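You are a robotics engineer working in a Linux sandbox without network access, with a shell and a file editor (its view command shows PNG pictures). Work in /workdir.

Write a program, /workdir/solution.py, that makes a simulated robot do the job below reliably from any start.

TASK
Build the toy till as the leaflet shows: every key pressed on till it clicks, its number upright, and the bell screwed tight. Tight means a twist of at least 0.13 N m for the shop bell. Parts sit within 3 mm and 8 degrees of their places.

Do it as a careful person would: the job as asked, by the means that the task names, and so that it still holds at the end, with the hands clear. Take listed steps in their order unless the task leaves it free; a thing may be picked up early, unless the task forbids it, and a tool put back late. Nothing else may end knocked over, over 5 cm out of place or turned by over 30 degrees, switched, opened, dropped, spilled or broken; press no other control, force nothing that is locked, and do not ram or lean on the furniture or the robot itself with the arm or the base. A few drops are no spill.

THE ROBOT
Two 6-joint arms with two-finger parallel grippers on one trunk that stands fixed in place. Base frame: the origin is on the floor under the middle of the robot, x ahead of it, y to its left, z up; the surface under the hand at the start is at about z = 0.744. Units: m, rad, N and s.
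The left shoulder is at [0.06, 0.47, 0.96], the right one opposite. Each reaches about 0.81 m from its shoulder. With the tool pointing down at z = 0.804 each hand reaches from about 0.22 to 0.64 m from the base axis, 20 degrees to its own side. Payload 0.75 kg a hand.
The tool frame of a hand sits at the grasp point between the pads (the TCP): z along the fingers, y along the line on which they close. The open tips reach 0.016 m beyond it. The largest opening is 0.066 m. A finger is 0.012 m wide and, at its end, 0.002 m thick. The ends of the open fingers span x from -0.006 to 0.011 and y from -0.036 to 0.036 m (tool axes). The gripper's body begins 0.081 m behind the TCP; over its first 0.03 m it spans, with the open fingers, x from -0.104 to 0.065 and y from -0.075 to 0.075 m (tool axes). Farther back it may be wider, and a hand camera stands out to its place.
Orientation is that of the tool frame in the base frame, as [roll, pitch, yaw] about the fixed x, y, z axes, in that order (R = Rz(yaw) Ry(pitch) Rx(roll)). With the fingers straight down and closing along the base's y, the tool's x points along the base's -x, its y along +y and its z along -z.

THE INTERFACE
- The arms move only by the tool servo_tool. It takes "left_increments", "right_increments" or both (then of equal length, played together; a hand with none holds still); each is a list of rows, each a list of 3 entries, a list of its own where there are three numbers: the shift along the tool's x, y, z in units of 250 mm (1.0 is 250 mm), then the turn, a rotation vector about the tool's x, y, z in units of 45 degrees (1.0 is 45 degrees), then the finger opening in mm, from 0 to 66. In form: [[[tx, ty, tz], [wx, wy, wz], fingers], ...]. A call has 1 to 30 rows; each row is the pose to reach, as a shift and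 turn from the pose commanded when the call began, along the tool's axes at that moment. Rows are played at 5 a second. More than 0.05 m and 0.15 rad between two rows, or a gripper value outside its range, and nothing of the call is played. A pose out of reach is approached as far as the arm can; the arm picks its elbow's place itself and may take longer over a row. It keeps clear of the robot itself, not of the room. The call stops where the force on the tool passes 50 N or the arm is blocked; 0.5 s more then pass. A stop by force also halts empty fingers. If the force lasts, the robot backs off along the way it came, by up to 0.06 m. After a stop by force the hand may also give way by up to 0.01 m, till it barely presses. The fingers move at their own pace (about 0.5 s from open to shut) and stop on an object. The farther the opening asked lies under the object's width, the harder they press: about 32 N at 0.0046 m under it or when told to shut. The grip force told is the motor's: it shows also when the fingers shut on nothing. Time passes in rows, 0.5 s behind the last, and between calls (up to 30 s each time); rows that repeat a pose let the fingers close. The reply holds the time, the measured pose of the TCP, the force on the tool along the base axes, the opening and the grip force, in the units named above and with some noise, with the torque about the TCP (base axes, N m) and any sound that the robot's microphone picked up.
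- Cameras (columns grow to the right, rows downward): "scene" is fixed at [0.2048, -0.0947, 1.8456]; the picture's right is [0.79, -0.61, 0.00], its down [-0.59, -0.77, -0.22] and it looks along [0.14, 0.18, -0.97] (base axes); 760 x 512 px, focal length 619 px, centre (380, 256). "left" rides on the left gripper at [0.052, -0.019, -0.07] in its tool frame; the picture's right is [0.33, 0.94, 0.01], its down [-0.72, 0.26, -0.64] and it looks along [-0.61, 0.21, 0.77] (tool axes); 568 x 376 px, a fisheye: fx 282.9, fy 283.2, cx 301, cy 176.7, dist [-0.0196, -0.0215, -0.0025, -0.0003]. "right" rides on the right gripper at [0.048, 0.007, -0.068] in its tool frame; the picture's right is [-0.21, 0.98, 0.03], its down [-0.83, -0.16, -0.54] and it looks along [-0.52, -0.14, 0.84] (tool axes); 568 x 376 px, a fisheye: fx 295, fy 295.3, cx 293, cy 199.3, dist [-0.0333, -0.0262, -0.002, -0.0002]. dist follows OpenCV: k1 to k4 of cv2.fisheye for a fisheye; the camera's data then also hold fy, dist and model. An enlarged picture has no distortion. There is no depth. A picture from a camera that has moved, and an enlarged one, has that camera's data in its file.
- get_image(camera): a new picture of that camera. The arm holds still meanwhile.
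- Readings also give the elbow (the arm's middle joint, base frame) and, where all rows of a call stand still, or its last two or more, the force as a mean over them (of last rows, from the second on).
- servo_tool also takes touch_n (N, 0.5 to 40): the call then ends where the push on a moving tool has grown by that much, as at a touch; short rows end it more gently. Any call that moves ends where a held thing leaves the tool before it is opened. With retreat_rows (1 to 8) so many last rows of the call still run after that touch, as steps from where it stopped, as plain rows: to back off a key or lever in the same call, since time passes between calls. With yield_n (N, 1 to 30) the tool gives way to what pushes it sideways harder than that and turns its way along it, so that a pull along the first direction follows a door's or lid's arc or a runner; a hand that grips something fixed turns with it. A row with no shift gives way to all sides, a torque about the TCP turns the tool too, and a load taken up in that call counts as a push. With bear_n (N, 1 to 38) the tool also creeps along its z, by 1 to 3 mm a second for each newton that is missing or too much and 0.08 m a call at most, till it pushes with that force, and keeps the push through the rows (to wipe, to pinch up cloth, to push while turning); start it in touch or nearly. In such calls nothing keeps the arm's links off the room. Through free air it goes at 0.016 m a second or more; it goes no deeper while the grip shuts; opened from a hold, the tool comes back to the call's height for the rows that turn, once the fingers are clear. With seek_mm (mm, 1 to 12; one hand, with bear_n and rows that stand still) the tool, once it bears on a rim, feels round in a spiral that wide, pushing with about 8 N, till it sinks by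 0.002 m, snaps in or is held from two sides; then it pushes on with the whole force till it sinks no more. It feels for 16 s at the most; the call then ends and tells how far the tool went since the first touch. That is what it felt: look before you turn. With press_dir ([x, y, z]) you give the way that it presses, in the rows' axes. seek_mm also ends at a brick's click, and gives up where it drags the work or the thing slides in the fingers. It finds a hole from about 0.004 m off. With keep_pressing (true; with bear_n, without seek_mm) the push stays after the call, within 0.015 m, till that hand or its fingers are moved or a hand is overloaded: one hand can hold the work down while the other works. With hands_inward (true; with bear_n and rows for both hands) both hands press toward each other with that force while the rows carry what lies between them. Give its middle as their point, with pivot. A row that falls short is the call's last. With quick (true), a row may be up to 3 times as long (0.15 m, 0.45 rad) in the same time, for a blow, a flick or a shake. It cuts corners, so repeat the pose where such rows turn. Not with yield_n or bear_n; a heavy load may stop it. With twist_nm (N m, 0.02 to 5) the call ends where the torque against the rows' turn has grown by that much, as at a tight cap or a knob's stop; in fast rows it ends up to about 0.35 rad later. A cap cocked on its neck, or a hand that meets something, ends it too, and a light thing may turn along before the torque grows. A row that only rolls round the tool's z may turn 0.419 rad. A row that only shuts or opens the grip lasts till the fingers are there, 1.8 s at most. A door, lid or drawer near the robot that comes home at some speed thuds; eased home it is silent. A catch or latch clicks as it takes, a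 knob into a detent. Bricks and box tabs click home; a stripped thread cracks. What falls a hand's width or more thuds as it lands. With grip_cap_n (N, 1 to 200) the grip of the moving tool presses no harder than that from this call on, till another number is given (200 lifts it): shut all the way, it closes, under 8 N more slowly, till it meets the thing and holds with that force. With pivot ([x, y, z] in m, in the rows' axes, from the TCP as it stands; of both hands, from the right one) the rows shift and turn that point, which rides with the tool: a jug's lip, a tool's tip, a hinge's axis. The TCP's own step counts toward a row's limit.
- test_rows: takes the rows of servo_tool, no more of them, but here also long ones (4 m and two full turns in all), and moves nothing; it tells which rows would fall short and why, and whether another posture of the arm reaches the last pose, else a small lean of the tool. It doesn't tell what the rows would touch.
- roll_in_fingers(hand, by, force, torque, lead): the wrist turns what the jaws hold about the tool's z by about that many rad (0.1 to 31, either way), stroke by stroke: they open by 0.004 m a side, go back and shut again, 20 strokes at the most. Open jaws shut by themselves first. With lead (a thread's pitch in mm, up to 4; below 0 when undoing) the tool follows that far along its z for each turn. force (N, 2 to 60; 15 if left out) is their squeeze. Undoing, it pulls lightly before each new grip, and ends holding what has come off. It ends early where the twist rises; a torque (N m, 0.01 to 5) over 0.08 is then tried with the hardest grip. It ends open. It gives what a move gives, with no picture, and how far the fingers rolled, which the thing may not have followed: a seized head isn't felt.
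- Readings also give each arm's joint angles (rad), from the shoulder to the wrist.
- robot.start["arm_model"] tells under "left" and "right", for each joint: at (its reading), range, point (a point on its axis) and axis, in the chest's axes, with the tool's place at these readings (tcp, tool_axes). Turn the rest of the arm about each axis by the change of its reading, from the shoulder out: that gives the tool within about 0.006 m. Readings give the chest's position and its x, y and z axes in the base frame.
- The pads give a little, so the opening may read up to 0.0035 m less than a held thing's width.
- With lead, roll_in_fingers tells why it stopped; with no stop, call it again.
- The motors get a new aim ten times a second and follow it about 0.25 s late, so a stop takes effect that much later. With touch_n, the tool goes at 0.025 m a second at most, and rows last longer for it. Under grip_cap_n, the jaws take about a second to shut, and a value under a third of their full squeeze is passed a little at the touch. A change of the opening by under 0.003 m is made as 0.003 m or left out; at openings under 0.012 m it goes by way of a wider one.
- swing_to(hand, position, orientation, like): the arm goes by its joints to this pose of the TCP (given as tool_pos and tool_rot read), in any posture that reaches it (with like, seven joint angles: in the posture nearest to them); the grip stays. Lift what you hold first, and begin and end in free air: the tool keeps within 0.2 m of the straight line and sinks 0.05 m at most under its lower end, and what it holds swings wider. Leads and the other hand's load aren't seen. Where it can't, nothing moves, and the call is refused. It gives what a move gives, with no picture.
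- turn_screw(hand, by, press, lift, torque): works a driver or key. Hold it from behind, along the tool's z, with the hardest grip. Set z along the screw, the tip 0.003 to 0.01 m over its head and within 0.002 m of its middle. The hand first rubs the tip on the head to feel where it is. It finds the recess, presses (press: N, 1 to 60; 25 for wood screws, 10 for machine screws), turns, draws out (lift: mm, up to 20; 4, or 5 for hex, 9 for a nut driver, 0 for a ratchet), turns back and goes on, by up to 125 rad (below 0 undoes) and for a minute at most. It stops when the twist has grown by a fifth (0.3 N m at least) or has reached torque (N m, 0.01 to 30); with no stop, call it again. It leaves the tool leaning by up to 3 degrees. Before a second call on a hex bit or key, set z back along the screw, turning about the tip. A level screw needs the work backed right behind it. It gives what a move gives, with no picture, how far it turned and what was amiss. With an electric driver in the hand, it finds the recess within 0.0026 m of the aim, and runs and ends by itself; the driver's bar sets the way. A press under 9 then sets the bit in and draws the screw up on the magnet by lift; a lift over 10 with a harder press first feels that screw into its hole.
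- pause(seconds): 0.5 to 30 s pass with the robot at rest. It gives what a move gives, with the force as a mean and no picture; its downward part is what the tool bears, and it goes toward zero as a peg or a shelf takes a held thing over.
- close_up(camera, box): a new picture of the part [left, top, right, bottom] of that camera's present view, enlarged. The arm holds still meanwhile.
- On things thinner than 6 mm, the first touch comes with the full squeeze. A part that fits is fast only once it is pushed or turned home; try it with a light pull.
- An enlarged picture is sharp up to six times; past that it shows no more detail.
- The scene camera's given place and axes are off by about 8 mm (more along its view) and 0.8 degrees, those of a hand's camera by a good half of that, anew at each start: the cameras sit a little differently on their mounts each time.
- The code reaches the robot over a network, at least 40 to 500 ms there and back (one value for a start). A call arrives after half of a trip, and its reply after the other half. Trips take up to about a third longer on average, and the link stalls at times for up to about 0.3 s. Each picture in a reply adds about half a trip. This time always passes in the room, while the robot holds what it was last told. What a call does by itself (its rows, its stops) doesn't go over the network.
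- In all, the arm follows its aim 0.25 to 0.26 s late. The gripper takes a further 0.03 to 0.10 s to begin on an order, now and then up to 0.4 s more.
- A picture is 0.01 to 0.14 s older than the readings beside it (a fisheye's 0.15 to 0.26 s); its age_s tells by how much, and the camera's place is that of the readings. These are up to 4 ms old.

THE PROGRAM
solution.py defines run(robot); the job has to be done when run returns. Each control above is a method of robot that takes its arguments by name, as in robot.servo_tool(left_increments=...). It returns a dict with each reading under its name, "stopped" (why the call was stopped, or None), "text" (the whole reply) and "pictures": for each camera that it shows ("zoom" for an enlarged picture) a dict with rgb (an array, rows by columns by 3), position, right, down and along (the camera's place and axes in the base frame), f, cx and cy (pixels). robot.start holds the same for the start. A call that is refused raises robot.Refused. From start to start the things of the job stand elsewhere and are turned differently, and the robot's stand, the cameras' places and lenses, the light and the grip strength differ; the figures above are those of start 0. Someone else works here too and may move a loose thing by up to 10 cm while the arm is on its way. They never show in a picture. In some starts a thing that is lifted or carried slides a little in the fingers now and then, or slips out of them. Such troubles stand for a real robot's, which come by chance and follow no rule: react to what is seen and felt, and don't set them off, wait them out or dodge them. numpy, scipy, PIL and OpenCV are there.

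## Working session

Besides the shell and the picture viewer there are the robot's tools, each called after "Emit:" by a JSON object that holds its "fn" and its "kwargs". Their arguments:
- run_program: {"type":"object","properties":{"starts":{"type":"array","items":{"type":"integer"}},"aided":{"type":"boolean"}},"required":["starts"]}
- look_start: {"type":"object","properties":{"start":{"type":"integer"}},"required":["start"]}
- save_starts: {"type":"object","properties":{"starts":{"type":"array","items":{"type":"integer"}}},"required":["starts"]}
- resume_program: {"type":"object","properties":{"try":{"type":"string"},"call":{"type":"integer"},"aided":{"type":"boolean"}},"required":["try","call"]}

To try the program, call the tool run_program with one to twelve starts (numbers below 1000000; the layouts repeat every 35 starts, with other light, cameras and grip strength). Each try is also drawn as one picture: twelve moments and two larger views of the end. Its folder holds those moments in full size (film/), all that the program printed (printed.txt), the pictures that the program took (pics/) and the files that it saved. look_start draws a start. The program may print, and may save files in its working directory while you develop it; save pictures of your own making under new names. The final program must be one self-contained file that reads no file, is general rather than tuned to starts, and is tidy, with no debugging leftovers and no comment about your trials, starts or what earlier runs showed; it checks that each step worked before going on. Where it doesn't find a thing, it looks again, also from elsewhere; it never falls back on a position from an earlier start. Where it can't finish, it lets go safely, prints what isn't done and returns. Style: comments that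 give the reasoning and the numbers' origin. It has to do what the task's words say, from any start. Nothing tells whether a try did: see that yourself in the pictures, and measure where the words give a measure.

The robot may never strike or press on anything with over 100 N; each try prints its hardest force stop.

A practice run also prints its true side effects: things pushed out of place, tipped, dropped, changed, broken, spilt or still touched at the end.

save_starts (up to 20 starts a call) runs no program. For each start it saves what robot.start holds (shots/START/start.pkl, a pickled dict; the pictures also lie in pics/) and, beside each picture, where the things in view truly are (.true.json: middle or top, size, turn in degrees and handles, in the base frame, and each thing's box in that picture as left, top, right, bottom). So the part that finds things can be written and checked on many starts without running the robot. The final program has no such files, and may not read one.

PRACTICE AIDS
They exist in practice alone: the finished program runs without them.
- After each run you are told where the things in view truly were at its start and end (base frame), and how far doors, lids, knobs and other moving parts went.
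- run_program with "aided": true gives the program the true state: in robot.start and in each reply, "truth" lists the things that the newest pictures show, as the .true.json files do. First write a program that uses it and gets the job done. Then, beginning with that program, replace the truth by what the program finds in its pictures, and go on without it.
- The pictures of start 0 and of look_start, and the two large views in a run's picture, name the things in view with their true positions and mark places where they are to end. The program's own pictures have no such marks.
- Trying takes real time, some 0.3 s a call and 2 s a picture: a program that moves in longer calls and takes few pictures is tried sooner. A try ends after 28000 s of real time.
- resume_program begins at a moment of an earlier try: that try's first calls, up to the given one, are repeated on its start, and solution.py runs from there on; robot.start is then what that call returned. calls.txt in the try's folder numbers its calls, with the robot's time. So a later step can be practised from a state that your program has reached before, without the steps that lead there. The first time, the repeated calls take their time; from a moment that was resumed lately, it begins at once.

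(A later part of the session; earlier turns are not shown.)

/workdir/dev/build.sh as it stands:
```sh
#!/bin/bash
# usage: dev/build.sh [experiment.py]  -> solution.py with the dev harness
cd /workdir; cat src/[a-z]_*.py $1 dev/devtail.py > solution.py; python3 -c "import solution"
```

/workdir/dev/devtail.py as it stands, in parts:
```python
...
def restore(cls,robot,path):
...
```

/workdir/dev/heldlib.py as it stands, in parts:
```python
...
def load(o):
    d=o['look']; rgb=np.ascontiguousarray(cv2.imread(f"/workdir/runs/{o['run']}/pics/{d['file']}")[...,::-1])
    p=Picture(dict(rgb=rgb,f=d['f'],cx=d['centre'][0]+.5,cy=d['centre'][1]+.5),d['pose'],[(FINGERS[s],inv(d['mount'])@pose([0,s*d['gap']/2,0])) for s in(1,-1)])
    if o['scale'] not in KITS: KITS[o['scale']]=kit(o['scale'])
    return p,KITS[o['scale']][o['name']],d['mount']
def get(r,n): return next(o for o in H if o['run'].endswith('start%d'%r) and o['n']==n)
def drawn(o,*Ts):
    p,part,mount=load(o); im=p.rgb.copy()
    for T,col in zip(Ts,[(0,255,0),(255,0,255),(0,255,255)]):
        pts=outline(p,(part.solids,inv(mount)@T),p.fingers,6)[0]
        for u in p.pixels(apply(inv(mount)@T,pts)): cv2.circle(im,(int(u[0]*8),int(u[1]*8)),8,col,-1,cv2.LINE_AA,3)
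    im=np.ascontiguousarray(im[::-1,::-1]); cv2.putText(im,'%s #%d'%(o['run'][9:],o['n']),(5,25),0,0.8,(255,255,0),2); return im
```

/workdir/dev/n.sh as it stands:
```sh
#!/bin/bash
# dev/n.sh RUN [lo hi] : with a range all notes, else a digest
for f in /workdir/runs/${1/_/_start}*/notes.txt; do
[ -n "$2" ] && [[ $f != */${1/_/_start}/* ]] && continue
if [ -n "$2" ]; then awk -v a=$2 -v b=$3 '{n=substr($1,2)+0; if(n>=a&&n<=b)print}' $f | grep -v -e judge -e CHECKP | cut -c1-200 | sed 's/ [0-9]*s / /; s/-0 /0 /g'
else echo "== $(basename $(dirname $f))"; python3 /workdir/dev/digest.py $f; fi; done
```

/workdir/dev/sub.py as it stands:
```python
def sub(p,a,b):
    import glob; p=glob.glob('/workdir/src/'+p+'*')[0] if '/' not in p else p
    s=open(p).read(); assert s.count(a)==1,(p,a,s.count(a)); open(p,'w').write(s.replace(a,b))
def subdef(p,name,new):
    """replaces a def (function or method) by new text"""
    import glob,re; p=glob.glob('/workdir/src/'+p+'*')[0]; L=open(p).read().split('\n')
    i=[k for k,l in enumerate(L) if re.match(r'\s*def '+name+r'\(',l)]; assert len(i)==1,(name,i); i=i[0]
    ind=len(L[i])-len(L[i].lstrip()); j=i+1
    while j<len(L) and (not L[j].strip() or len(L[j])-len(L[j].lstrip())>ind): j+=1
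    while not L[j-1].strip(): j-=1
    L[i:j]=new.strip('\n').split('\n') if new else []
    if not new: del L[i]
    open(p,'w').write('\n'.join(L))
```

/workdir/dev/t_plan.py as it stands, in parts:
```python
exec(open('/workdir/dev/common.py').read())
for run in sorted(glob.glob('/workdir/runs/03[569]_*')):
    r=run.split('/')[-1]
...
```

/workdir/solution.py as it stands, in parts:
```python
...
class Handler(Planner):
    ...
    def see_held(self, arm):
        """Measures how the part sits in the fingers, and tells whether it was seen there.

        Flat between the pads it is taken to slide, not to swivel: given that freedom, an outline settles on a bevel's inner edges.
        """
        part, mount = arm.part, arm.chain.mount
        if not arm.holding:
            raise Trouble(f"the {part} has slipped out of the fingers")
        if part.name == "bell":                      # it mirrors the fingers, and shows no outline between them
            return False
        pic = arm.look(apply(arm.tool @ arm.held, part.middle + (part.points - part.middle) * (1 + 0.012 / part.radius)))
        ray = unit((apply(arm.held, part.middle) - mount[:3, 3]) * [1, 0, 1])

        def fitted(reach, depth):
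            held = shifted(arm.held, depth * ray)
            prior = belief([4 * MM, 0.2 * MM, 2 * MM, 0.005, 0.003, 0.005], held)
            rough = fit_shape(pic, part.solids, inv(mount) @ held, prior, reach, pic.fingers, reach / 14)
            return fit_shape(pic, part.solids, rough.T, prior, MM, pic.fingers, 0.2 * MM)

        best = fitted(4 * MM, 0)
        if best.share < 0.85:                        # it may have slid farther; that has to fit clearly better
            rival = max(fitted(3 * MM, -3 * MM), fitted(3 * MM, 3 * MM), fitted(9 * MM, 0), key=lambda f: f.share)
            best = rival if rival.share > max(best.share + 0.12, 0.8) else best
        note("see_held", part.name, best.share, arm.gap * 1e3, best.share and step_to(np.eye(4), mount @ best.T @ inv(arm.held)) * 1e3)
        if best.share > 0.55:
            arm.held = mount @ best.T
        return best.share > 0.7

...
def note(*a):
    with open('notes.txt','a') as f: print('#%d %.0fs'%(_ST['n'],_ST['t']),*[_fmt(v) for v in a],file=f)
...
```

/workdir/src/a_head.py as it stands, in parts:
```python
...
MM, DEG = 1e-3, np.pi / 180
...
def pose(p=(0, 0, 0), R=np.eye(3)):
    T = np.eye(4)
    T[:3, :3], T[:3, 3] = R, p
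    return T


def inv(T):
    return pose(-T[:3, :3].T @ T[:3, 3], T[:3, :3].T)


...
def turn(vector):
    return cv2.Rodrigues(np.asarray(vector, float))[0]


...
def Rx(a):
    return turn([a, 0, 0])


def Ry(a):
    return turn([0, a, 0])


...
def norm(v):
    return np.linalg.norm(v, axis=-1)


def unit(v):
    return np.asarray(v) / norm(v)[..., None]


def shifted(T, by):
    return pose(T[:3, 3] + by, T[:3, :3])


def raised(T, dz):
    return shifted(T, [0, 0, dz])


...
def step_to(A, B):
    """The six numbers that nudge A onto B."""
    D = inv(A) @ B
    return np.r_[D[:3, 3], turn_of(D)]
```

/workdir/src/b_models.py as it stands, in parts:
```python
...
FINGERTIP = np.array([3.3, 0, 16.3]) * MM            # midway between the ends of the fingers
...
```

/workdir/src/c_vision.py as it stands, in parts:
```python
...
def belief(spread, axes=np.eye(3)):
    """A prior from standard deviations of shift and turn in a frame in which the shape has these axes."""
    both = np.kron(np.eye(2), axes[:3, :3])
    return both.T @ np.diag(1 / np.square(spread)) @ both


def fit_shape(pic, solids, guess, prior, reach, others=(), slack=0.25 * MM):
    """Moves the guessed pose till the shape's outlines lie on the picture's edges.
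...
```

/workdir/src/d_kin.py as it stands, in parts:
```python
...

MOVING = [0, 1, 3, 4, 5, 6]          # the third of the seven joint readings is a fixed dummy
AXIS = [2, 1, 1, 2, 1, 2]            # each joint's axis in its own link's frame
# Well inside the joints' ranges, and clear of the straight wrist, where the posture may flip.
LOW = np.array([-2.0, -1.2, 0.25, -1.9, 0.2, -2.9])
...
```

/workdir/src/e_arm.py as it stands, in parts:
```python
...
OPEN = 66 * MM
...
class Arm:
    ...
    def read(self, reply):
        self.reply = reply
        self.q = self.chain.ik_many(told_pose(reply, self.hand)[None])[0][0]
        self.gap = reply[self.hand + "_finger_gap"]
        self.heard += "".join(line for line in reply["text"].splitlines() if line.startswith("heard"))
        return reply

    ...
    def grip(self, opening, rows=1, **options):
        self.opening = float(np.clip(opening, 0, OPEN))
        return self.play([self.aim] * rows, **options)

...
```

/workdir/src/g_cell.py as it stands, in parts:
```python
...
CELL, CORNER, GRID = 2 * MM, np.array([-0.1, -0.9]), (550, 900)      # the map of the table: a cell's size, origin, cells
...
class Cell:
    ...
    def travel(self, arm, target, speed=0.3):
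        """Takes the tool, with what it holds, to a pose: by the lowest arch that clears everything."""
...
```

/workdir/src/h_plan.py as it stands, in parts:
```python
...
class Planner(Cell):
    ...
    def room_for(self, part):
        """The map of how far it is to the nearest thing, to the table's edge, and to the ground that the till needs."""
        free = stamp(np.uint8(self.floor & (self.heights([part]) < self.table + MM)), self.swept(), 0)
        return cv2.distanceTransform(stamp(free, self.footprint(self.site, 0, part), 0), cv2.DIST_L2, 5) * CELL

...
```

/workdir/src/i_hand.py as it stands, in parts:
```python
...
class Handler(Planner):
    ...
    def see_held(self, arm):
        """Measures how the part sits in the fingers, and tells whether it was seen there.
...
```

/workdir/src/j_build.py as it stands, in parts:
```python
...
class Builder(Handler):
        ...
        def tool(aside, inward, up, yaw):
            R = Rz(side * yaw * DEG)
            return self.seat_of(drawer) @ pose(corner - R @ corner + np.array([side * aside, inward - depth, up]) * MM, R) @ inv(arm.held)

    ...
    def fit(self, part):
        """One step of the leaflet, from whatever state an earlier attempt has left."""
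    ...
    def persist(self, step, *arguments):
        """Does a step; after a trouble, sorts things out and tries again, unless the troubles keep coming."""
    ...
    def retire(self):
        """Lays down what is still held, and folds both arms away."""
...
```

View /tmp/a.png

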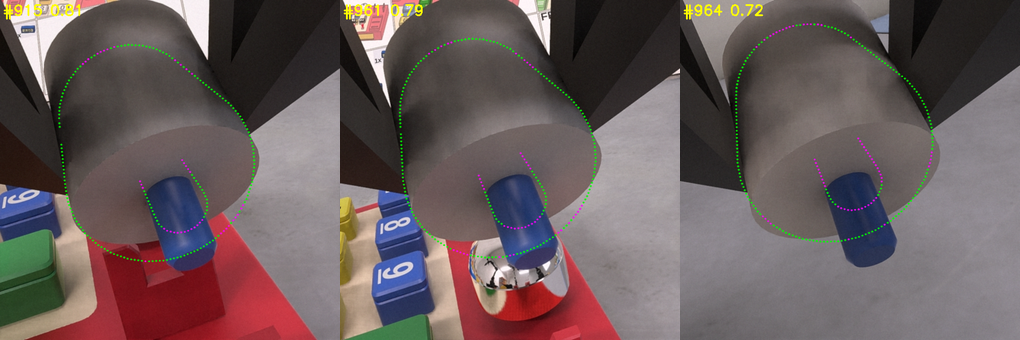

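```bash
cd /workdir && cat dev/heldset.py dev/heldlib.py; dev/n.sh 040_110 892 912 | cut -c1-130; ls -la /tmp/*.pkl dev/*.pkl 2>/dev/null | head
```

```text
# builds /tmp/held.pkl: every see_held with its prior and result
exec(open('/workdir/dev/common.py').read())
import re
out=[]
for d in sorted(glob.glob('/workdir/runs/03[1256789]_*')+glob.glob('/workdir/runs/04*_*')):
    r=d.split('/')[-1]
    if not glob.glob(d+'/cp/*.pkl') or not glob.glob(d+'/fits.pkl'): continue
    L=open(d+'/notes.txt').read().split('\n'); scale=cell_at(r).scale
    F={}
    for f in stream(d+'/fits.pkl'): F.setdefault(f[0],[]).append(f[2:4])
    K={k['n']:k for k in stream(d+'/looks.pkl')}
    stage=0
    for l in L:
        if ' grip ' in l: stage=0
        if ' slide_in ' in l: stage=max(stage,10)
        m=re.match(r'#(\d+) \S+ see_held (\S+) (\S+) (\S+) \[(.*)\]',l)
        if not m: continue
        n,name,share=int(m[1]),m[2],float(m[3]); step=np.array(m[5].split(),float)/1e3
        if n not in F or K[n]['file'] is None: continue
        c=[f for f in F[n] if abs(f[0]-share)<0.0051]
        if not c: continue
        new=K[n]['mount']@c[-1][1]; old=inv(nudge(np.eye(4),step))@new
        out.append(dict(run=r,n=n,name=name,share=share,step=step,new=new,old=old,scale=scale,stage=stage,look=K[n])); stage+=1
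pickle.dump(out,open('/tmp/held.pkl','wb')); print(len(out))
for o in out:
    if o['name']!='drawer' and (abs(o['step'][4])>0.06 or norm(o['step'][:3])>6e-3 or o['share']<0.7): print(o['run'][1:4]+o['run'][9:],o['n'],o['name'],'s%d'%o['stage'],o['share'],(o['step'][[0,2,4]]*1e3).round(0),end='; ')
exec(open('/workdir/dev/common.py').read())
H=pickle.load(open('/tmp/held.pkl','rb')); KITS={}
def load(o):
    d=o['look']; rgb=np.ascontiguousarray(cv2.imread(f"/workdir/runs/{o['run']}/pics/{d['file']}")[...,::-1])
    p=Picture(dict(rgb=rgb,f=d['f'],cx=d['centre'][0]+.5,cy=d['centre'][1]+.5),d['pose'],[(FINGERS[s],inv(d['mount'])@pose([0,s*d['gap']/2,0])) for s in(1,-1)])
    if o['scale'] not in KITS: KITS[o['scale']]=kit(o['scale'])
    return p,KITS[o['scale']][o['name']],d['mount']
def get(r,n): return next(o for o in H if o['run'].endswith('start%d'%r) and o['n']==n)
def drawn(o,*Ts):
    p,part,mount=load(o); im=p.rgb.copy()
    for T,col in zip(Ts,[(0,255,0),(255,0,255),(0,255,255)]):
        pts=outline(p,(part.solids,inv(mount)@T),p.fingers,6)[0]
        for u in p.pixels(apply(inv(mount)@T,pts)): cv2.circle(im,(int(u[0]*8),int(u[1]*8)),8,col,-1,cv2.LINE_AA,3)
    im=np.ascontiguousarray(im[::-1,::-1]); cv2.putText(im,'%s #%d'%(o['run'][9:],o['n']),(5,25),0,0.8,(255,255,0),2); return im
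#892 see_till 0.84 [0.15 -0.16 0.05 -2.4 -3.9 -1.4]
#893 proud gold 1 <-0.4 0.1 -3.2 y0.0 t0.5>
#893 plan roll right 1.9 5.5 <720.3 -316.6 771.6 y156.8 t142.5> None
#897 see_again roll 1 [1.6 1 0 0 0 -0.27]
#899 steer 0 [0.77 0.53 -0.36]
#900 grip roll 28.9 30.1 33
#902 see_held roll 0.96 28.9 [-1.5 0.11 0.61 -1.3 1.2 -2]
#905 see_till 0.81 [-0.82 0.11 0.47 -1.1 9.5 2.6]
#906 see_held roll 0.97 28.9 [0.06 0.03 -0.1 1.1 2 1.6]
#908 see_till 0.88 [-0.18 -0.06 0.01 -0.37 0.4 0.96]
#911 steer 3 [-0.04 -0.68 -0.74]
#912 slide_in roll 2 <0.3 -0.7 9.0 y-0.1 t1.0>
-rw-r--r-- 1 agent agent 348501822 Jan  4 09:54 /tmp/O.pkl
-rw-r--r-- 1 agent agent      5004 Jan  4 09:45 /tmp/cal.pkl
-rw-r--r-- 1 agent agent   2247158 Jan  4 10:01 /tmp/dig.pkl
-rw-r--r-- 1 agent agent   1667353 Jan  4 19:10 /tmp/held.pkl
-rw-r--r-- 1 agent agent    184176 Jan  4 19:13 /tmp/r0.pkl
-rw-r--r-- 1 agent agent    204378 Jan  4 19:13 /tmp/r1.pkl
-rw-r--r-- 1 agent agent     27671 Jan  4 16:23 /tmp/rows.pkl
-rw-r--r-- 1 agent agent    363793 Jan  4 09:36 /tmp/tillobs.pkl
-rw-r--r-- 1 agent agent  42608776 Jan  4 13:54 dev/bells.pkl
-rw-r--r-- 1 agent agent      5004 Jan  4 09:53 dev/cal.pkl
```

```bash
cd /workdir && rm /tmp/O.pkl; OMP_NUM_THREADS=1 python3 dev/heldset.py >/dev/null; cat > /tmp/t3.py <<'EOF'
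exec(open('/workdir/dev/heldlib.py').read())
ims=[]
for o in H:
    if o['name']=='drawer' or o['share']>=0.8: continue
    pic,part,mount=load(o); old=o['old']
    def fitted(reach, angle):
        held = pose(FINGERTIP/2, Ry(angle)) @ pose(-FINGERTIP/2) @ old
        prior = belief([4 * MM, 0.2 * MM, 2 * MM, 0.005, 0.1, 0.005], held)
        rough = fit_shape(pic, part.solids, inv(mount) @ held, prior, reach, pic.fingers, reach / 14)
        return fit_shape(pic, part.solids, rough.T, prior, MM, pic.fingers, 0.2 * MM)
    fs=[fitted(6*MM,a*DEG) for a in(-25,-10,10,25)]
    b=max(fs,key=lambda f:f.share)
    print(o['run'][9:],o['n'],o['name'],o['share'],[round(f.share,2) for f in fs],(step_to(np.eye(4),mount@b.T@inv(old))*1e3)[[0,2,4]])
    if b.share>max(0.88,o['share']+0.15) and len(ims)<12 and not(o['name']=='roll' and o['n']>921): ims.append(cv2.resize(drawn(o,mount@b.T,o['new']),(300,300),interpolation=cv2.INTER_AREA))
while len(ims)%4: ims.append(ims[0]*0)
cv2.imwrite('/tmp/a.png',np.vstack([np.hstack(ims[i:i+4]) for i in range(0,len(ims),4)])[...,::-1])
EOF
OMP_NUM_THREADS=1 python3 /tmp/t3.py | sed 's/np.float64//g'; grep -n "^FINGERTIP" src/*.py
```

```text
87 788 total 0.77 [(0.93), (0.93), (0.85), (0.84)] [-3.3  1.6 54.6]
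88 649 6 0.78 [(0.59), (0.86), (0.84), (0.82)] [ 0.4 -1.   2.7]
88 735 0 0.78 [(0.73), (0.76), (0.76), (0.56)] [-0.   0.3 34.3]
89 908 display 0.77 [(0.3), (0.77), (0.76), (0.79)] [-0.7  1.   3.3]
93 1084 display 0.78 [(0.71), (0.77), (0.71), (0.41)] [  3.3   0.2 -64.2]
94 621 5 0.74 [(0.86), (0.86), (0.86), (0.87)] [  1.8  -3.6 -35. ]
94 696 2 0.79 [(0.75), (0.82), (0.83), (0.82)] [-3.6  2.9 -4.7]
94 817 total 0.78 [(0.73), (0.74), (0.74), (0.63)] [-4.8  2.4 94.7]
113 848 total 0.46 [(0.52), (0.52), (0.27), (0.57)] [-13.   -0.2 402.5]
68 744 total 0.77 [(0.55), (0.76), (0.66), (0.62)] [-0.1  0.6 -7.4]
69 491 7 0.79 [(0.74), (0.87), (0.9), (0.9)] [-0.7 -0.1 72. ]
95 266 5 0.79 [(0.94), (0.89), (0.85), (0.9)] [   3.3   -1.3 -158.2]
95 566 7 0.74 [(0.79), (0.79), (0.79), (0.55)] [-0.5  0.2 37.6]
95 571 7 0.79 [(0.73), (0.74), (0.56), (0.54)] [   5.1   -2.6 -404.8]
95 700 5 0.75 [(0.69), (0.75), (0.83), (0.81)] [ -2.1   2.1 170.7]
95 786 6 0.73 [(0.69), (0.66), (0.73), (0.68)] [-0.2 -0.4 39.7]
98 696 5 0.78 [(0.82), (0.84), (0.86), (0.84)] [-0.2 -1.2 53.9]
98 721 6 0.75 [(0.8), (0.76), (0.85), (0.85)] [-0.3 -1.2 62.2]
100 242 3 0.78 [(0.76), (0.75), (0.76), (0.91)] [-11.3   4.2 704.2]
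106 524 8 0.76 [(0.93), (0.92), (0.92), (0.99)] [-0.2  0.2 18.2]
106 535 8 0.74 [(1.0), (1.0), (0.78), (1.0)] [ 2.5 -3.6  9.6]
106 546 8 0.76 [(0.8), (1.0), (0.87), (1.0)] [   4.3   -4.  -108.2]
108 812 0 0.75 [(0.75), (0.82), (0.82), (0.88)] [-10.1   4.2 679.3]
108 997 display 0.79 [(0.82), (0.73), (0.82), (0.3)] [ 0.5 -1.4  3.9]
126 325 1 0.79 [(0.63), (0.81), (0.83), (0.78)] [ 0.6 -1.1  9.3]
126 908 total 0.78 [(0.56), (0.74), (0.82), (0.68)] [-4.4  3.3 32.8]
130 275 4 0.73 [(0.71), (0.73), (0.8), (0.82)] [ -0.8  -1.1 115. ]
130 591 8 0.77 [(0.71), (0.83), (0.83), (0.85)] [ -1.   -0.2 111.4]
148 1010 display 0.59 [(0.59), (0.36), (0.6), (0.6)] [ 0.2  0.7 -4.4]
96 585 9 0.75 [(0.69), (0.76), (0.78), (0.78)] [-0.8 -0.3 89.5]
101 749 2 0.73 [(0.54), (0.74), (0.58), (0.58)] [ -0.1   1.1 -19.1]
101 820 total 0.37 [(0.32), (0.35), (0.27), (0.29)] [1.1 0.4 6.3]
107 327 8 0.78 [(0.7), (0.87), (0.9), (0.9)] [ -0.7  -1.1 118. ]
107 648 9 0.75 [(0.74), (0.75), (0.79), (0.83)] [ -2.3   0.1 174.1]
107 983 display 0.77 [(0.77), (0.78), (0.78), (0.78)] [ 0.3 -0.5 17.2]
107 987 display 0.76 [(0.76), (0.76), (0.76), (0.76)] [ 0.3 -0.  -3.3]
109 257 4 0.43 [(0.4), (0.4), (0.38), (0.4)] [  12.6    2.7 -730. ]
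109 260 4 0.36 [(0.41), (0.37), (0.35), (0.35)] [  13.6    3.3 -725.6]
109 565 7 0.79 [(0.68), (0.8), (0.82), (0.62)] [-0.9 -0.3 45.2]
110 549 7 0.72 [(0.72), (0.89), (0.91), (0.9)] [-0.4 -0.9 95.5]
110 554 7 0.77 [(0.77), (0.89), (0.89), (0.9)] [ -0.1  -1.5 102.3]
110 579 8 0.79 [(0.71), (0.85), (0.86), (0.57)] [-0.2 -1.2 93.8]
110 625 4 0.77 [(0.78), (0.78), (0.9), (0.93)] [ -1.3  -0.5 160.9]
110 657 5 0.77 [(0.78), (0.75), (0.83), (0.78)] [ -1.7  -0.9 211.1]
110 681 6 0.77 [(0.84), (0.83), (0.85), (0.82)] [ -2.1  -0.8 225.7]
110 915 roll 0.56 [(0.99), (0.99), (0.58), (0.54)] [   5.1   -4.1 -519.3]
110 921 roll 0.59 [(1.0), (1.0), (0.59), (0.57)] [   6.2   -6.2 -525.7]
110 929 roll 0.56 [(0.99), (0.99), (0.54), (0.52)] [   6.    -6.1 -526. ]
110 935 roll 0.55 [(1.0), (1.0), (0.56), (0.52)] [   6.    -6.  -524.3]
110 943 roll 0.59 [(1.0), (1.0), (0.59), (0.55)] [   6.    -6.  -527.6]
110 949 roll 0.54 [(0.98), (0.98), (0.56), (0.5)] [   6.    -6.  -523.8]
110 955 roll 0.57 [(0.99), (0.98), (0.56), (0.53)] [   6.    -6.1 -522.4]
110 961 roll 0.56 [(0.99), (0.74), (0.56), (0.47)] [   5.6   -5.7 -533.4]
110 964 roll 0.47 [(1.0), (1.0), (0.51), (0.52)] [   3.2   -7.6 -529.1]
134 963 display 0.67 [(0.67), (0.65), (0.67), (0.15)] [ 0.1 -0.4  3.3]
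src/b_models.py:95:FINGERTIP = np.array([3.3, 0, 16.3]) * MM            # midway between the ends of the fingers
```

View /tmp/a.png

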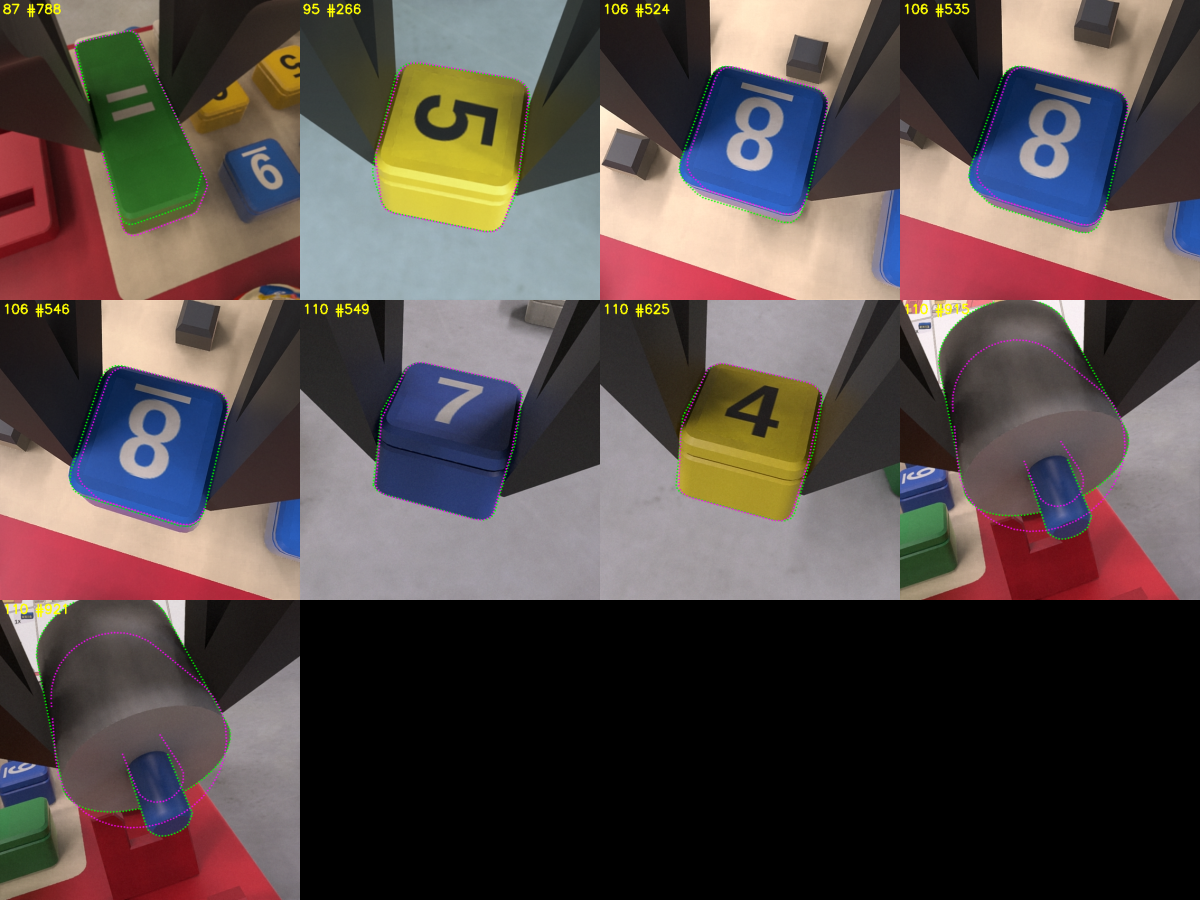

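```bash
cd /workdir && cat > /tmp/t3.py <<'EOF'
exec(open('/workdir/dev/heldlib.py').read())
ims=[cv2.resize(drawn(get(*k),get(*k)['old'],get(*k)['new']),(300,300),interpolation=cv2.INTER_AREA) for k in((109,257),(101,820),(101,824),(113,848))]
cv2.imwrite('/tmp/a.png',np.hstack(ims)[...,::-1])
for o in H:
    if o['name']=='drawer' or o['share']>=0.85: continue
    pic,part,mount=load(o); old=o['old']
    def fitted(reach):
        held = old
        prior = belief([4 * MM, 0.2 * MM, 2 * MM, 0.005, 0.003, 0.005], held)
        rough = fit_shape(pic, part.solids, inv(mount) @ held, prior, reach, pic.fingers, reach / 14)
        return fit_shape(pic, part.solids, rough.T, prior, MM, pic.fingers, 0.2 * MM)
    fs=[fitted(r*MM) for r in(4,1.5,6,9)]
    if max(f.share for f in fs)>fs[0].share+0.08: print(o['run'][9:],o['n'],o['name'],o['share'],*['%.2f%s'%(f.share,(step_to(np.eye(4),mount@f.T@inv(old))*1e3)[[0,1,2]]) for f in fs])
EOF
OMP_NUM_THREADS=1 python3 /tmp/t3.py
```

```text
87 788 total 0.77 0.80[ 0.1 -0.3  0.3] 0.80[ 0.1 -0.2  0.3] 0.92[-2.7 -0.7  2.5] 0.91[-2.7 -0.7  2.4]
113 848 total 0.46 0.19[-2.9  0.3 -5.1] 0.19[-2.9  0.3 -5.2] 0.22[11.   0.5 -5.4] 0.47[-7.5  0.3 -4.5]
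130 591 8 0.77 0.76[-0.1  0.1  0.6] 0.87[-0.1  0.2  0.7] 0.77[-0.1  0.1  0.5] 0.78[-0.1  0.1  0.5]
109 565 7 0.79 0.79[-0.8  0.   0.6] 0.90[-0.9 -0.1  0.7] 0.80[-0.8  0.   0.6] 0.79[-0.8  0.   0.6]
```

View /tmp/a.png

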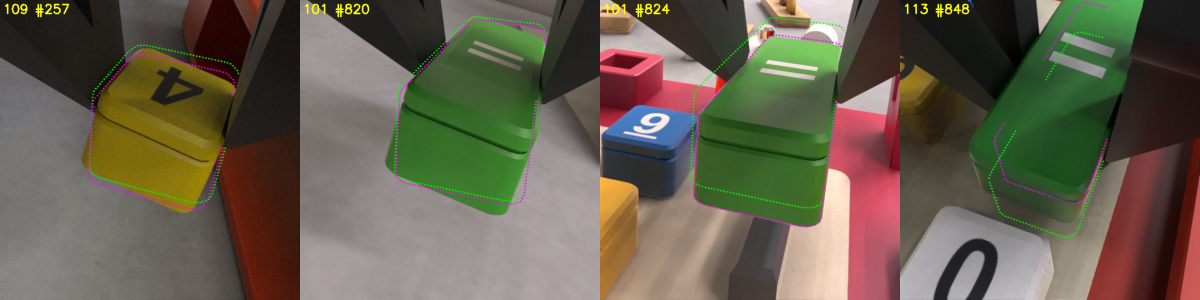

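```bash
cd /workdir && cat > /tmp/e.py <<'EOF'
exec(open('/workdir/dev/sub.py').read())
sub('i_hand','''        Flat between the pads it is taken to slide, not to swivel: given that freedom, an outline settles on a bevel's inner edges.
''','''        It is taken to slide, and to swivel only if nothing else fits: given that freedom, an outline settles on a bevel's inner edges.
''')
sub('i_hand','''        def fitted(reach, depth):
            held = shifted(arm.held, depth * ray)
            prior = belief([4 * MM, 0.2 * MM, 2 * MM, 0.005, 0.003, 0.005], held)
''','''        def fitted(reach, depth, swivel=0):
            held = pose(FINGERTIP / 2 + depth * ray, Ry(swivel * DEG)) @ pose(-FINGERTIP / 2) @ arm.held
            prior = belief([4 * MM, 0.2 * MM, 2 * MM, 0.005, 0.1 if swivel else 0.003, 0.005], held)
''')
sub('i_hand','''        note("see_held"''','''        if best.share < 0.65:
            rival = max((fitted(6 * MM, 0, swivel) for swivel in (-25, -10, 10, 25)), key=lambda f: f.share)
            best = rival if rival.share > 0.92 else best
        note("see_held"''')
EOF
python3 /tmp/e.py; cat > dev/final.py <<'EOF'
"""writes solution.py without the dev harness, and lints it"""
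import ast,glob,re,builtins,collections
src=''.join(open(f).read() for f in sorted(glob.glob('/workdir/src/[a-z]_*.py')))
L=src.split('\n'); drop=set()
for n in ast.walk(ast.parse(src)):
    if isinstance(n,ast.Expr) and isinstance(n.value,ast.Call) and getattr(n.value.func,'id','') in('note','checkpoint'):
        drop|=set(range(n.lineno-1,n.end_lineno))
out='\n'.join(l for i,l in enumerate(L) if i not in drop)
open('/workdir/solution.py','w').write(out)
t=ast.parse(out)
assert not re.search(r'\b(note|checkpoint)\(',out)
loads=collections.Counter(n.id for n in ast.walk(t) if isinstance(n,ast.Name) and isinstance(n.ctx,ast.Load))
attrs=collections.Counter(n.attr for n in ast.walk(t) if isinstance(n,ast.Attribute) and isinstance(n.ctx,ast.Load))
for n in ast.walk(t):
    if isinstance(n,(ast.FunctionDef,ast.ClassDef)) and not loads[n.name] and not attrs[n.name] and n.name[:2]!='__' and n.name!='run': print('unused def',n.name)
    if isinstance(n,ast.Attribute) and isinstance(n.ctx,ast.Store) and not attrs[n.attr]: print('unused attr',n.attr)
    if isinstance(n,ast.FunctionDef):
        ld={m.id for m in ast.walk(n) if isinstance(m,ast.Name) and isinstance(m.ctx,ast.Load)}
        st={m.id for m in ast.walk(n) if isinstance(m,ast.Name) and isinstance(m.ctx,ast.Store)}|{a.arg for a in n.args.args}
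        if st-ld-{'_'}: print('unused in',n.name,st-ld-{'_'})
for n in t.body:
    if isinstance(n,ast.Assign):
        for m in ast.walk(n.targets[0]):
            if isinstance(m,ast.Name) and not loads[m.id]: print('unused const',m.id)
    if isinstance(n,(ast.Import,ast.ImportFrom)):
        for a in n.names:
            if not loads[a.asname or a.name]: print('unused import',a.name)
print(len(out.split('\n')),'lines; longest',max(map(len,out.split('\n'))))
EOF
python3 dev/final.py; sed -i 's/03\[569\]_\*/0[34][069]_*/; s/passed = np.maximum(c.heights(\[c.till\]), c.clutter)\[[^;]*;/passed = np.maximum(c.heights([c.till]), c.clutter)[np.any([stamp(np.zeros(GRID, np.uint8), apply(T, 1.03 * c.till.points), 1) for T in c.route[1:]], 0)];/' dev/t_plan.py; OMP_NUM_THREADS=1 python3 dev/t_plan.py; cat src/a_head.py src/b_models.py
```

```text
unused in crowding {'self'}
unused in see_held {'self'}
unused in steer {'self'}
unused in let_go {'self'}
unused attr found
unused const MOVING
2312 lines; longest 146
13 26 39 9 r 420.0 -20.0 743.2 y-150.0 5.3s 4 9 8 5 1 2 3 6 post | left | -0|
26 24 48 8 l 420.0 20.0 729.6 y180.0 6.3s 4 total 5 7 3 6 9 roll 1 bell | left | 0| 2+1
68 9 11 13 l 360.0 40.0 738.0 y180.0 2.2s 0 2 6 total | left | 0|
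69 10 15 13 l 360.0 20.0 738.7 y180.0 4.0s 1 9 7 bell post roll | left | 0| total+1
95 16 27 8 l 400.0 20.0 739.7 y-165.0 5.0s 3 1 2 0 5 4 8 9 | left | -0|
97 11 16 13 r 380.0 20.0 729.0 y-165.0 4.3s 9 8 5 4 0 7 roll bell | left | 0| 2+1
98 19 23 13 l 400.0 20.0 731.2 y180.0 3.2s 0 total 8 5 2 7 6 3 bell roll | left | 0|
00 13 15 13 r 360.0 -0.0 748.4 y180.0 3.0s 5 2 7 3 total roll | left | 0| 4+1 6+1 1+1
06 19 21 13 l 420.0 -0.0 736.9 y-165.0 2.6s total 1 9 2 roll bell post | left | -0|
08 13 15 13 r 360.0 -0.0 741.4 y180.0 2.7s 9 2 6 5 3 7 0 1 | left | 0|
26 24 47 8 l 420.0 20.0 729.0 y180.0 6.8s 4 total 5 7 3 6 9 roll 1 bell | left | -0| 2+1
30 16 27 8 l 400.0 20.0 739.7 y-165.0 5.6s 3 1 2 0 5 4 8 9 | left | -0|
48 26 41 13 r 420.0 -40.0 742.9 y-150.0 6.2s 9 8 5 1 2 3 6 post | left | 0| total+1
96 14 19 13 r 400.0 -0.0 731.4 y-165.0 4.0s 3 6 total 7 1 0 8 roll | left | -0| bell+1 9+1
99 18 20 13 r 400.0 -60.0 734.1 y-165.0 3.8s total 5 drawer 3 4 0 9 7 roll 2 | left | -0| bell+1
01 12 13 13 r 380.0 -0.0 739.3 y180.0 2.4s 7 2 5 9 1 3 | left | -0| drawer+1 total+1
02 15 20 13 l 360.0 60.0 732.8 y180.0 2.7s total 2 5 9 0 1 post | left | 0|
040_start105 no coins
07 11 18 13 r 380.0 -0.0 740.5 y-165.0 3.8s 7 0 4 2 8 3 bell | left | 0| display+1
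09 17 25 13 r 400.0 -0.0 737.7 y-165.0 3.4s 8 5 0 1 4 total 9 display | left | 0| 7+1
10 15 30 13 l 400.0 20.0 746.9 y-165.0 4.7s total 6 0 5 9 display 2 | left | 0|
11 12 20 13 l 360.0 20.0 741.7 y180.0 3.1s 2 3 9 total 6 0 post | left | 0|
34 18 20 13 r 400.0 -60.0 733.6 y-165.0 3.8s total 5 drawer 3 4 0 9 7 roll 2 | left | -0| bell+1
"""Builds the toy till as its leaflet shows."""
import itertools

import cv2
import numpy as np
from scipy.spatial import ConvexHull
from scipy.spatial.transform import Rotation

cv2.setNumThreads(1)
MM, DEG = 1e-3, np.pi / 180
HANDS = ("left", "right")


class Trouble(Exception):
    """A step did not work; the text says what was seen."""


# ---------------------------------------------------------------- geometry

def pose(p=(0, 0, 0), R=np.eye(3)):
    T = np.eye(4)
    T[:3, :3], T[:3, 3] = R, p
    return T


def inv(T):
    return pose(-T[:3, :3].T @ T[:3, 3], T[:3, :3].T)


def apply(T, points):
    return np.asarray(points) @ T[:3, :3].T + T[:3, 3]


def turn(vector):
    return cv2.Rodrigues(np.asarray(vector, float))[0]


def turn_of(R):
    return Rotation.from_matrix(R[:3, :3]).as_rotvec()


def Rx(a):
    return turn([a, 0, 0])


def Ry(a):
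    return turn([0, a, 0])


def Rz(a):
    return turn([0, 0, a])


def yaw_of(T):
    return np.arctan2(T[1, 0] - T[0, 1], T[0, 0] + T[1, 1])


def wrap(angle, period=2 * np.pi):
    return (angle + period / 2) % period - period / 2


def norm(v):
    return np.linalg.norm(v, axis=-1)


def unit(v):
    return np.asarray(v) / norm(v)[..., None]


def shifted(T, by):
    return pose(T[:3, 3] + by, T[:3, :3])


def raised(T, dz):
    return shifted(T, [0, 0, dz])


def levelled(T, z):
    """T stood upright at the height z."""
    return pose([*T[:2, 3], z], Rz(yaw_of(T)))


def overlap(a, b):
    """Do two sets of points cover any of the same ground?"""
    return cv2.intersectConvexConvex(*(cv2.convexHull(np.float32(p[:, :2] / MM)) for p in (a, b)))[0] > 0


def nudge(T, step):
    """T moved by a shift and a turn (six numbers) in its own axes."""
    return T @ pose(step[:3], turn(step[3:]))


def step_to(A, B):
    """The six numbers that nudge A onto B."""
    D = inv(A) @ B
    return np.r_[D[:3, 3], turn_of(D)]


# ---------------------------------------------------------------- the kit's shapes

# What tells a colour from its surroundings: weights on the step in log red, green and blue
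# across its outline, and a weight on the step's size for colours that may be lighter or darker.
LOOKS = {
    "red": (2, -2, 0, 0), "cream": (-2, 2, 0, 0), "dark": (-2.5, 0, 0, 0), "shade": (-2, -2, 0, 0),
    "blue": (-2, 0, 2, 0), "yellow": (0, 2, -2, 0), "green": (-2.5, 2.5, 0, 0), "wood": (3, 0, -3, 0),
    "brown": (0, 0, 0, 3), "grey": (0, 0, 0, 7), "chrome": (0, 0, 0, 10),
}


class Solid:
    """A convex piece of a shape, from points in mm. Without a look it only hides or is in the way."""

    def __init__(self, look, *rings, edges=True):
        self.look, self.edges, self.points = look, edges, np.vstack(rings) * MM
        self.planes = np.unique(ConvexHull(self.points).equations.round(7), axis=0)
        self.middle = (self.points.min(0) + self.points.max(0)) / 2
        self.radius = norm(self.points - self.middle).max()

    def resized(self, scale):
        return Solid(self.look, self.points * scale / MM, edges=self.edges)

    def moved(self, T, edges=True):
        return Solid(self.look, apply(T, self.points) / MM, edges=self.edges and edges)


def ring(width, depth, z, radius=0.0, x=0.0, y=0.0):
    """A level rectangle with rounded corners."""
    arc = np.linspace(0, np.pi / 2, 4 if radius else 1)
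    return np.array([(x + sx * (width / 2 + radius * (np.cos(a) - 1)), y + sy * (depth / 2 + radius * (np.sin(a) - 1)), z)
                     for sx in (1, -1) for sy in (1, -1) for a in arc])


def circle(radius, at, axis=2, middle=(0, 0, 0), count=32):
    a = np.arange(count) * 2 * np.pi / count
    return np.roll(np.c_[radius * np.cos(a), radius * np.sin(a), np.full(count, at)], axis + 1, 1) + middle


def block(look, width, depth, low, high, radius=0.0, x=0.0, y=0.0, edges=True, bevel=0.0):
    top = ring(width - 2 * bevel, depth - 2 * bevel, high, max(radius - bevel, 0), x, y)
    return Solid(look, ring(width, depth, low, radius, x, y), ring(width, depth, high - bevel, radius, x, y), top, edges=edges)


def lathed(look, profile, axis=2, middle=(0, 0, 0), edges=True):
    """A round solid from (radius, place along the axis) pairs."""
    count = 32 if max(profile)[0] > 10 else 16
    return Solid(look, *[circle(radius, at, axis, middle, count) for radius, at in profile], edges=edges)


def edge_points(solids, spacing=8 * MM):
    """Points along the edges of solids, for telling what they would touch."""
    ends = np.vstack([s.points[ConvexHull(s.points).simplices[:, [0, 1, 1, 2, 2, 0]].reshape(-1, 2)] for s in solids])
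    points = np.vstack([s.points for s in solids] + [np.linspace(a, b, 2 + int(norm(b - a) / spacing)) for a, b in ends])
    return points[np.unique(np.rint(points / spacing), axis=0, return_index=True)[1]]


# Sizes are in mm at the kit's middle size; all parts grow or shrink by one factor, found at the start.
# They are the parts' own, measured from camera pictures. The till's frame: x to the right,
# y to the back, z up from the middle of its underside. A part in its place has the same axes.
DECK, STEM_TOP, SLOT_TOP, SOCKET_TOP, STUD_TOP, FORK_TOP, SILL = 50.0, 58.1, 61.45, 63.5, 71.0, 77.6, 6.0
KEY_ROWS = ("789", "456", "1230")                    # the leaflet's view from above, back row first
STEMS = {name: ((-84, -48, -12, 26)[column], 13.9 - 36 * row)
         for row, names in enumerate(KEY_ROWS) for column, name in enumerate(names)}
STEMS["total"] = (26, -4.1)
SLOTS = {"brown": (-64.1, 26), "silver": (-34.1, 30), "gold": (-4.1, 34)}     # y, and the coin's diameter
SOCKET, STUD, FORKS = (-48, 59.9), (10, 57.9), (78, 51.9)


def till_solids():
    solids = [Solid("red", ring(217, 161, 0, 1), ring(220, 164, 2.8, 2), ring(220, 164, 48.1, 2), ring(216.6, 160.6, 49.8, 1)),
              block("cream", 146.5, 110.6, 49.8, DECK, 5.3, -29, -22)]
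    solids += [block("dark", 8.75, 35.65 if name == "total" else 8.75, DECK, STEM_TOP, 0, *at) for name, at in STEMS.items()]
    solids += [block("dark", size + 0.7, 5.63, SLOT_TOP, SLOT_TOP + 0.02, 0, 80, y) for y, size in SLOTS.values()]
    solids += [block("red", 4, 27, 49.8, FORK_TOP, 0, FORKS[0] + dx, FORKS[1], False) for dx in (-20, 20)]
    return solids + [block("red", 44, 84, 49.8, SLOT_TOP, 3, 80, -34, False),
                     block("red", 26, 26, 49.8, SOCKET_TOP, 3, *SOCKET, False), block(None, 9, 9, 49.8, STUD_TOP, 3, *STUD)]


def finger(side):
    """One finger at zero opening, in the tool's frame: the tapered end, whose outline is fitted, and its root."""
    flip = np.array([1, side, 1])
    tip = np.array([(x, y, 16.3) for x in (-1.7, 8.3) for y in (0, 1.7)]) * flip
    waist = np.array([(-13.8, 3.3, -18), (17, 3.3, -18), (-13, 17, -18), (15, 17.1, -18)]) * flip
    return [Solid("dark", tip, waist),
            Solid("dark", waist, ring(58, 21, -42, 0, 0, 15) * flip, ring(58, 20, -58, 0, 0, 16) * flip,
                  ring(40, 19, -77, 0, 0, 16.5) * flip, edges=False)]


TILL = till_solids()
SIDES = [block(None, w, d, 0, 44, 0, x, y) for w, d, x, y in ((220, 0.4, 0, -82), (220, 0.4, 0, 82), (0.4, 164, -110, 0), (0.4, 164, 110, 0))]
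FINGERS = {side: finger(side) for side in (1, -1)}
FINGERTIP = np.array([3.3, 0, 16.3]) * MM            # midway between the ends of the fingers
GRIPPER = [block(None, 44, 152, -101, -77), block(None, 64, 64, -220, -85, 0, -6),          # rail, motors
           Solid(None, ring(16, 46, -94, 0, -96), ring(80, 46, -118, 0, -76), ring(50, 46, -140, 0, -62))]
FINGER_POINTS = np.vstack([FINGERS[1][0].points, edge_points(FINGERS[1][:1], 6 * MM), edge_points(FINGERS[1][1:], 14 * MM)])
GRIPPER_POINTS, CAMERA_POINTS = edge_points(GRIPPER, 20 * MM), edge_points([block(None, 30, 30, -26, 8, 6, 4)], 12 * MM)
```

```bash
cd /workdir && python3 - <<'EOF'
exec(open('/workdir/dev/sub.py').read())
sub('d_kin','''MOVING = [0, 1, 3, 4, 5, 6]          # the third of the seven joint readings is a fixed dummy
AXIS = [2, 1, 1, 2, 1, 2]            # each joint's axis in its own link's frame
''','''AXIS = [2, 1, 1, 2, 1, 2]            # each joint's axis in its own link's frame; the third of the seven readings is a fixed dummy
''')
EOF
grep -n "MOVING" dev/*.py | head -3; grep -n "CHECKPOINT.*\(brown\|gold\|silver\|bell\)" runs/040_start134/notes.txt runs/040_start102/notes.txt; cat > /tmp/x.py <<'EOF'


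def run(robot):
    import glob
    t = robot.start['t']
    import re
    for r in ('040_start134', '040_start102'):
        for m in re.finditer(r'#(\d+) (\d+)s CHECKPOINT held (\S+)', open(f'/workdir/runs/{r}/notes.txt').read()):
            if abs(int(m[2]) - t) < 3 and m[3] in ('brown', 'silver', 'gold', 'bell'): path, name = f'/workdir/runs/{r}/cp/{m[1]}.pkl', m[3]
    c = restore(Builder, robot, path)
    part = c.parts[name]; arm = c.arms[c.busy]
    room = c.room_for(part)
    places = CORNER + np.argwhere(room > 0.05) * CELL
    spot = places[np.argmin(norm(places - [0.38, -0.3]))]
    T = arm.tool.copy(); T[:2, 3] = spot; T[2, 3] = c.table + 0.055
    c.travel(arm, raised(T, 0.03))
    if name == 'bell':
        T = pose(T[:3, 3], turn(np.cross(Z, unit((T[:3, 3] - arm.chain.shoulder) * [1, 1, 0])) * -55 * DEG) @ T[:3, :3]); T = raised(T, 0.01)
    else:
        T = T @ pose(R=Rx(20 * DEG))
    c.travel(arm, T)
    arm.grip(OPEN, 3); arm.grip(0)
    first = [1]
    def step():
        if first:
            first.pop(); c.see_held(arm)
        c.fit(part)
    c.persist(step)
    print('done', name)
    c.retire()
EOF
dev/build.sh /tmp/x.py
```

```text
dev/fit_fing.py:6:        c=Chain(s,h); V.append(np.r_[np.abs(c.shoulder),c.upper,c.fore,c.hand,c.crank,np.abs(c.ik(told_pose(s,h))-np.array(s[h+'_joint angles'])[MOVING]*c.sign).max()])
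dev/joints.py:11:    q=np.array(r[h+'_joint angles'])[MOVING]*ch.sign; a=ch.ik_many(cmd[None])[0][0]
runs/040_start134/notes.txt:292:#412 570s CHECKPOINT before bell
runs/040_start134/notes.txt:305:#440 619s CHECKPOINT held bell
runs/040_start134/notes.txt:552:#847 1281s CHECKPOINT before brown
runs/040_start134/notes.txt:561:#856 1297s CHECKPOINT held brown
runs/040_start134/notes.txt:569:#869 1315s CHECKPOINT before silver
runs/040_start134/notes.txt:576:#877 1327s CHECKPOINT held silver
runs/040_start134/notes.txt:584:#890 1345s CHECKPOINT before gold
runs/040_start134/notes.txt:591:#898 1357s CHECKPOINT held gold
runs/040_start102/notes.txt:242:#355 458s CHECKPOINT before bell
runs/040_start102/notes.txt:248:#363 473s CHECKPOINT held bell
runs/040_start102/notes.txt:511:#797 1149s CHECKPOINT before brown
runs/040_start102/notes.txt:519:#804 1160s CHECKPOINT held brown
runs/040_start102/notes.txt:527:#818 1179s CHECKPOINT before silver
runs/040_start102/notes.txt:534:#826 1191s CHECKPOINT held silver
runs/040_start102/notes.txt:542:#840 1210s CHECKPOINT before gold
runs/040_start102/notes.txt:549:#852 1229s CHECKPOINT held gold
```

Emit:
{"fn": "resume_program", "kwargs": {"try": "040_start102", "call": 804}}

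```text
start 102: the program ran to its end; ended at 1234 s after 45 calls; force stops 0; side effects: none; picture: runs/041_start102/film.png
truly, at the start (base frame, m): till body middle [0.464, 0.059, 0.775], turned -9.0 degrees; cash insert middle [0.438, 0.402, 0.753], turned -95.0 degrees; display post middle [0.285, -0.031, 0.769], turned 60.0 degrees; price display middle [0.41, -0.361, 0.756], turned -15.0 degrees; paper roll middle [0.618, -0.177, 0.751], turned -63.0 degrees; gold play coin middle [0.299, -0.21, 0.757], turned 102.0 degrees; silver play coin middle [0.278, -0.115, 0.754], turned 102.0 degrees; brown play coin middle [0.289, -0.164, 0.752], turned 102.0 degrees; number five key middle [0.325, 0.203, 0.743], turned 134.0 degrees; number seven key middle [0.262, 0.396, 0.743], turned -97.0 degrees; number two key middle [0.467, 0.294, 0.743], turned -106.0 degrees; number nine key middle [0.509, 0.194, 0.743], turned -123.0 degrees; number one key middle [0.282, 0.033, 0.743], turned 79.0 degrees; number zero key middle [0.253, 0.107, 0.743], turned 129.0 degrees; number eight key middle [0.524, 0.538, 0.743], turned 8.0 degrees; number three key middle [0.583, 0.33, 0.743], turned 80.0 degrees
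truly, at the end (base frame, m): till body middle [0.361, 0.063, 0.775], turned 178.0 degrees; cash insert middle [0.362, 0.099, 0.759], turned 178.0 degrees; display post middle [0.493, 0.605, 0.769], turned 149.0 degrees; price display middle [0.41, -0.361, 0.756], turned -15.0 degrees; paper roll middle [0.618, -0.177, 0.751], turned -63.0 degrees; gold play coin middle [0.295, -0.21, 0.757], turned 101.0 degrees; silver play coin middle [0.277, -0.115, 0.755], turned 101.0 degrees; brown play coin middle [0.416, -0.146, 0.738], turned 90.0 degrees; number five key middle [0.411, 0.085, 0.795], turned 179.0 degrees; number seven key middle [0.447, 0.046, 0.795], turned 178.0 degrees; number two key middle [0.412, 0.122, 0.795], turned 178.0 degrees; number nine key middle [0.373, 0.048, 0.795], turned 178.0 degrees; number one key middle [0.449, 0.121, 0.795], turned 178.0 degrees; number zero key middle [0.336, 0.124, 0.795], turned 178.0 degrees; number eight key middle [0.41, 0.047, 0.795], turned 179.0 degrees; number three key middle [0.375, 0.123, 0.795], turned 179.0 degrees
the brown coin has slipped out of the fingers
no hand can take the brown coin from where it lies
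no hand can take the brown coin from where it lies
no hand can take the brown coin from where it lies
no hand can take the brown coin from where it lies
no hand can take the brown coin from where it lies
EXC  {part} from where it lies")
<run_path>.Trouble: no hand can take the brown coin from where it lies

real 42 s, cpu 3 s, 148 MB
```

Emit:
{"fn": "resume_program", "kwargs": {"try": "040_start102", "call": 363}}

```text
start 102: the program ran to its end; ended at 781 s after 179 calls; force stops 0; side effects: none; picture: runs/042_start102/film.png
truly, at the start (base frame, m): till body middle [0.464, 0.059, 0.775], turned -9.0 degrees; cash insert middle [0.438, 0.402, 0.753], turned -95.0 degrees; display post middle [0.285, -0.031, 0.769], turned 60.0 degrees; price display middle [0.41, -0.361, 0.756], turned -15.0 degrees; paper roll middle [0.618, -0.177, 0.751], turned -63.0 degrees; gold play coin middle [0.299, -0.21, 0.757], turned 102.0 degrees; silver play coin middle [0.278, -0.115, 0.754], turned 102.0 degrees; brown play coin middle [0.289, -0.164, 0.752], turned 102.0 degrees; number five key middle [0.325, 0.203, 0.743], turned 134.0 degrees; number seven key middle [0.262, 0.396, 0.743], turned -97.0 degrees; number two key middle [0.467, 0.294, 0.743], turned -106.0 degrees; number nine key middle [0.509, 0.194, 0.743], turned -123.0 degrees; number one key middle [0.282, 0.033, 0.743], turned 79.0 degrees; number zero key middle [0.253, 0.107, 0.743], turned 129.0 degrees; number eight key middle [0.524, 0.538, 0.743], turned 8.0 degrees; number three key middle [0.583, 0.33, 0.743], turned 80.0 degrees
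truly, at the end (base frame, m): till body middle [0.364, 0.061, 0.775], turned 179.0 degrees; cash insert middle [0.365, 0.097, 0.759], turned 179.0 degrees; display post middle [0.493, 0.605, 0.769], turned 149.0 degrees; price display middle [0.41, -0.361, 0.756], turned -15.0 degrees; paper roll middle [0.618, -0.177, 0.751], turned -63.0 degrees; gold play coin middle [0.299, -0.21, 0.757], turned 102.0 degrees; silver play coin middle [0.278, -0.115, 0.754], turned 102.0 degrees; brown play coin middle [0.289, -0.164, 0.752], turned 102.0 degrees; number five key middle [0.336, 0.339, 0.743], turned 149.0 degrees; number seven key middle [0.262, 0.396, 0.743], turned -97.0 degrees; number two key middle [0.535, 0.263, 0.743], turned 149.0 degrees; number nine key middle [0.509, 0.194, 0.743], turned -123.0 degrees; number one key middle [0.425, 0.51, 0.743], turned -120.0 degrees; number zero key middle [0.347, 0.52, 0.743], turned 149.0 degrees; number eight key middle [0.524, 0.538, 0.743], turned 8.0 degrees; number three key middle [0.583, 0.33, 0.743], turned 80.0 degrees
the bell has slipped out of the fingers
bell: tightened with 0.21 N m
done bell
real 234 s, cpu 5 s, 124 MB
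```

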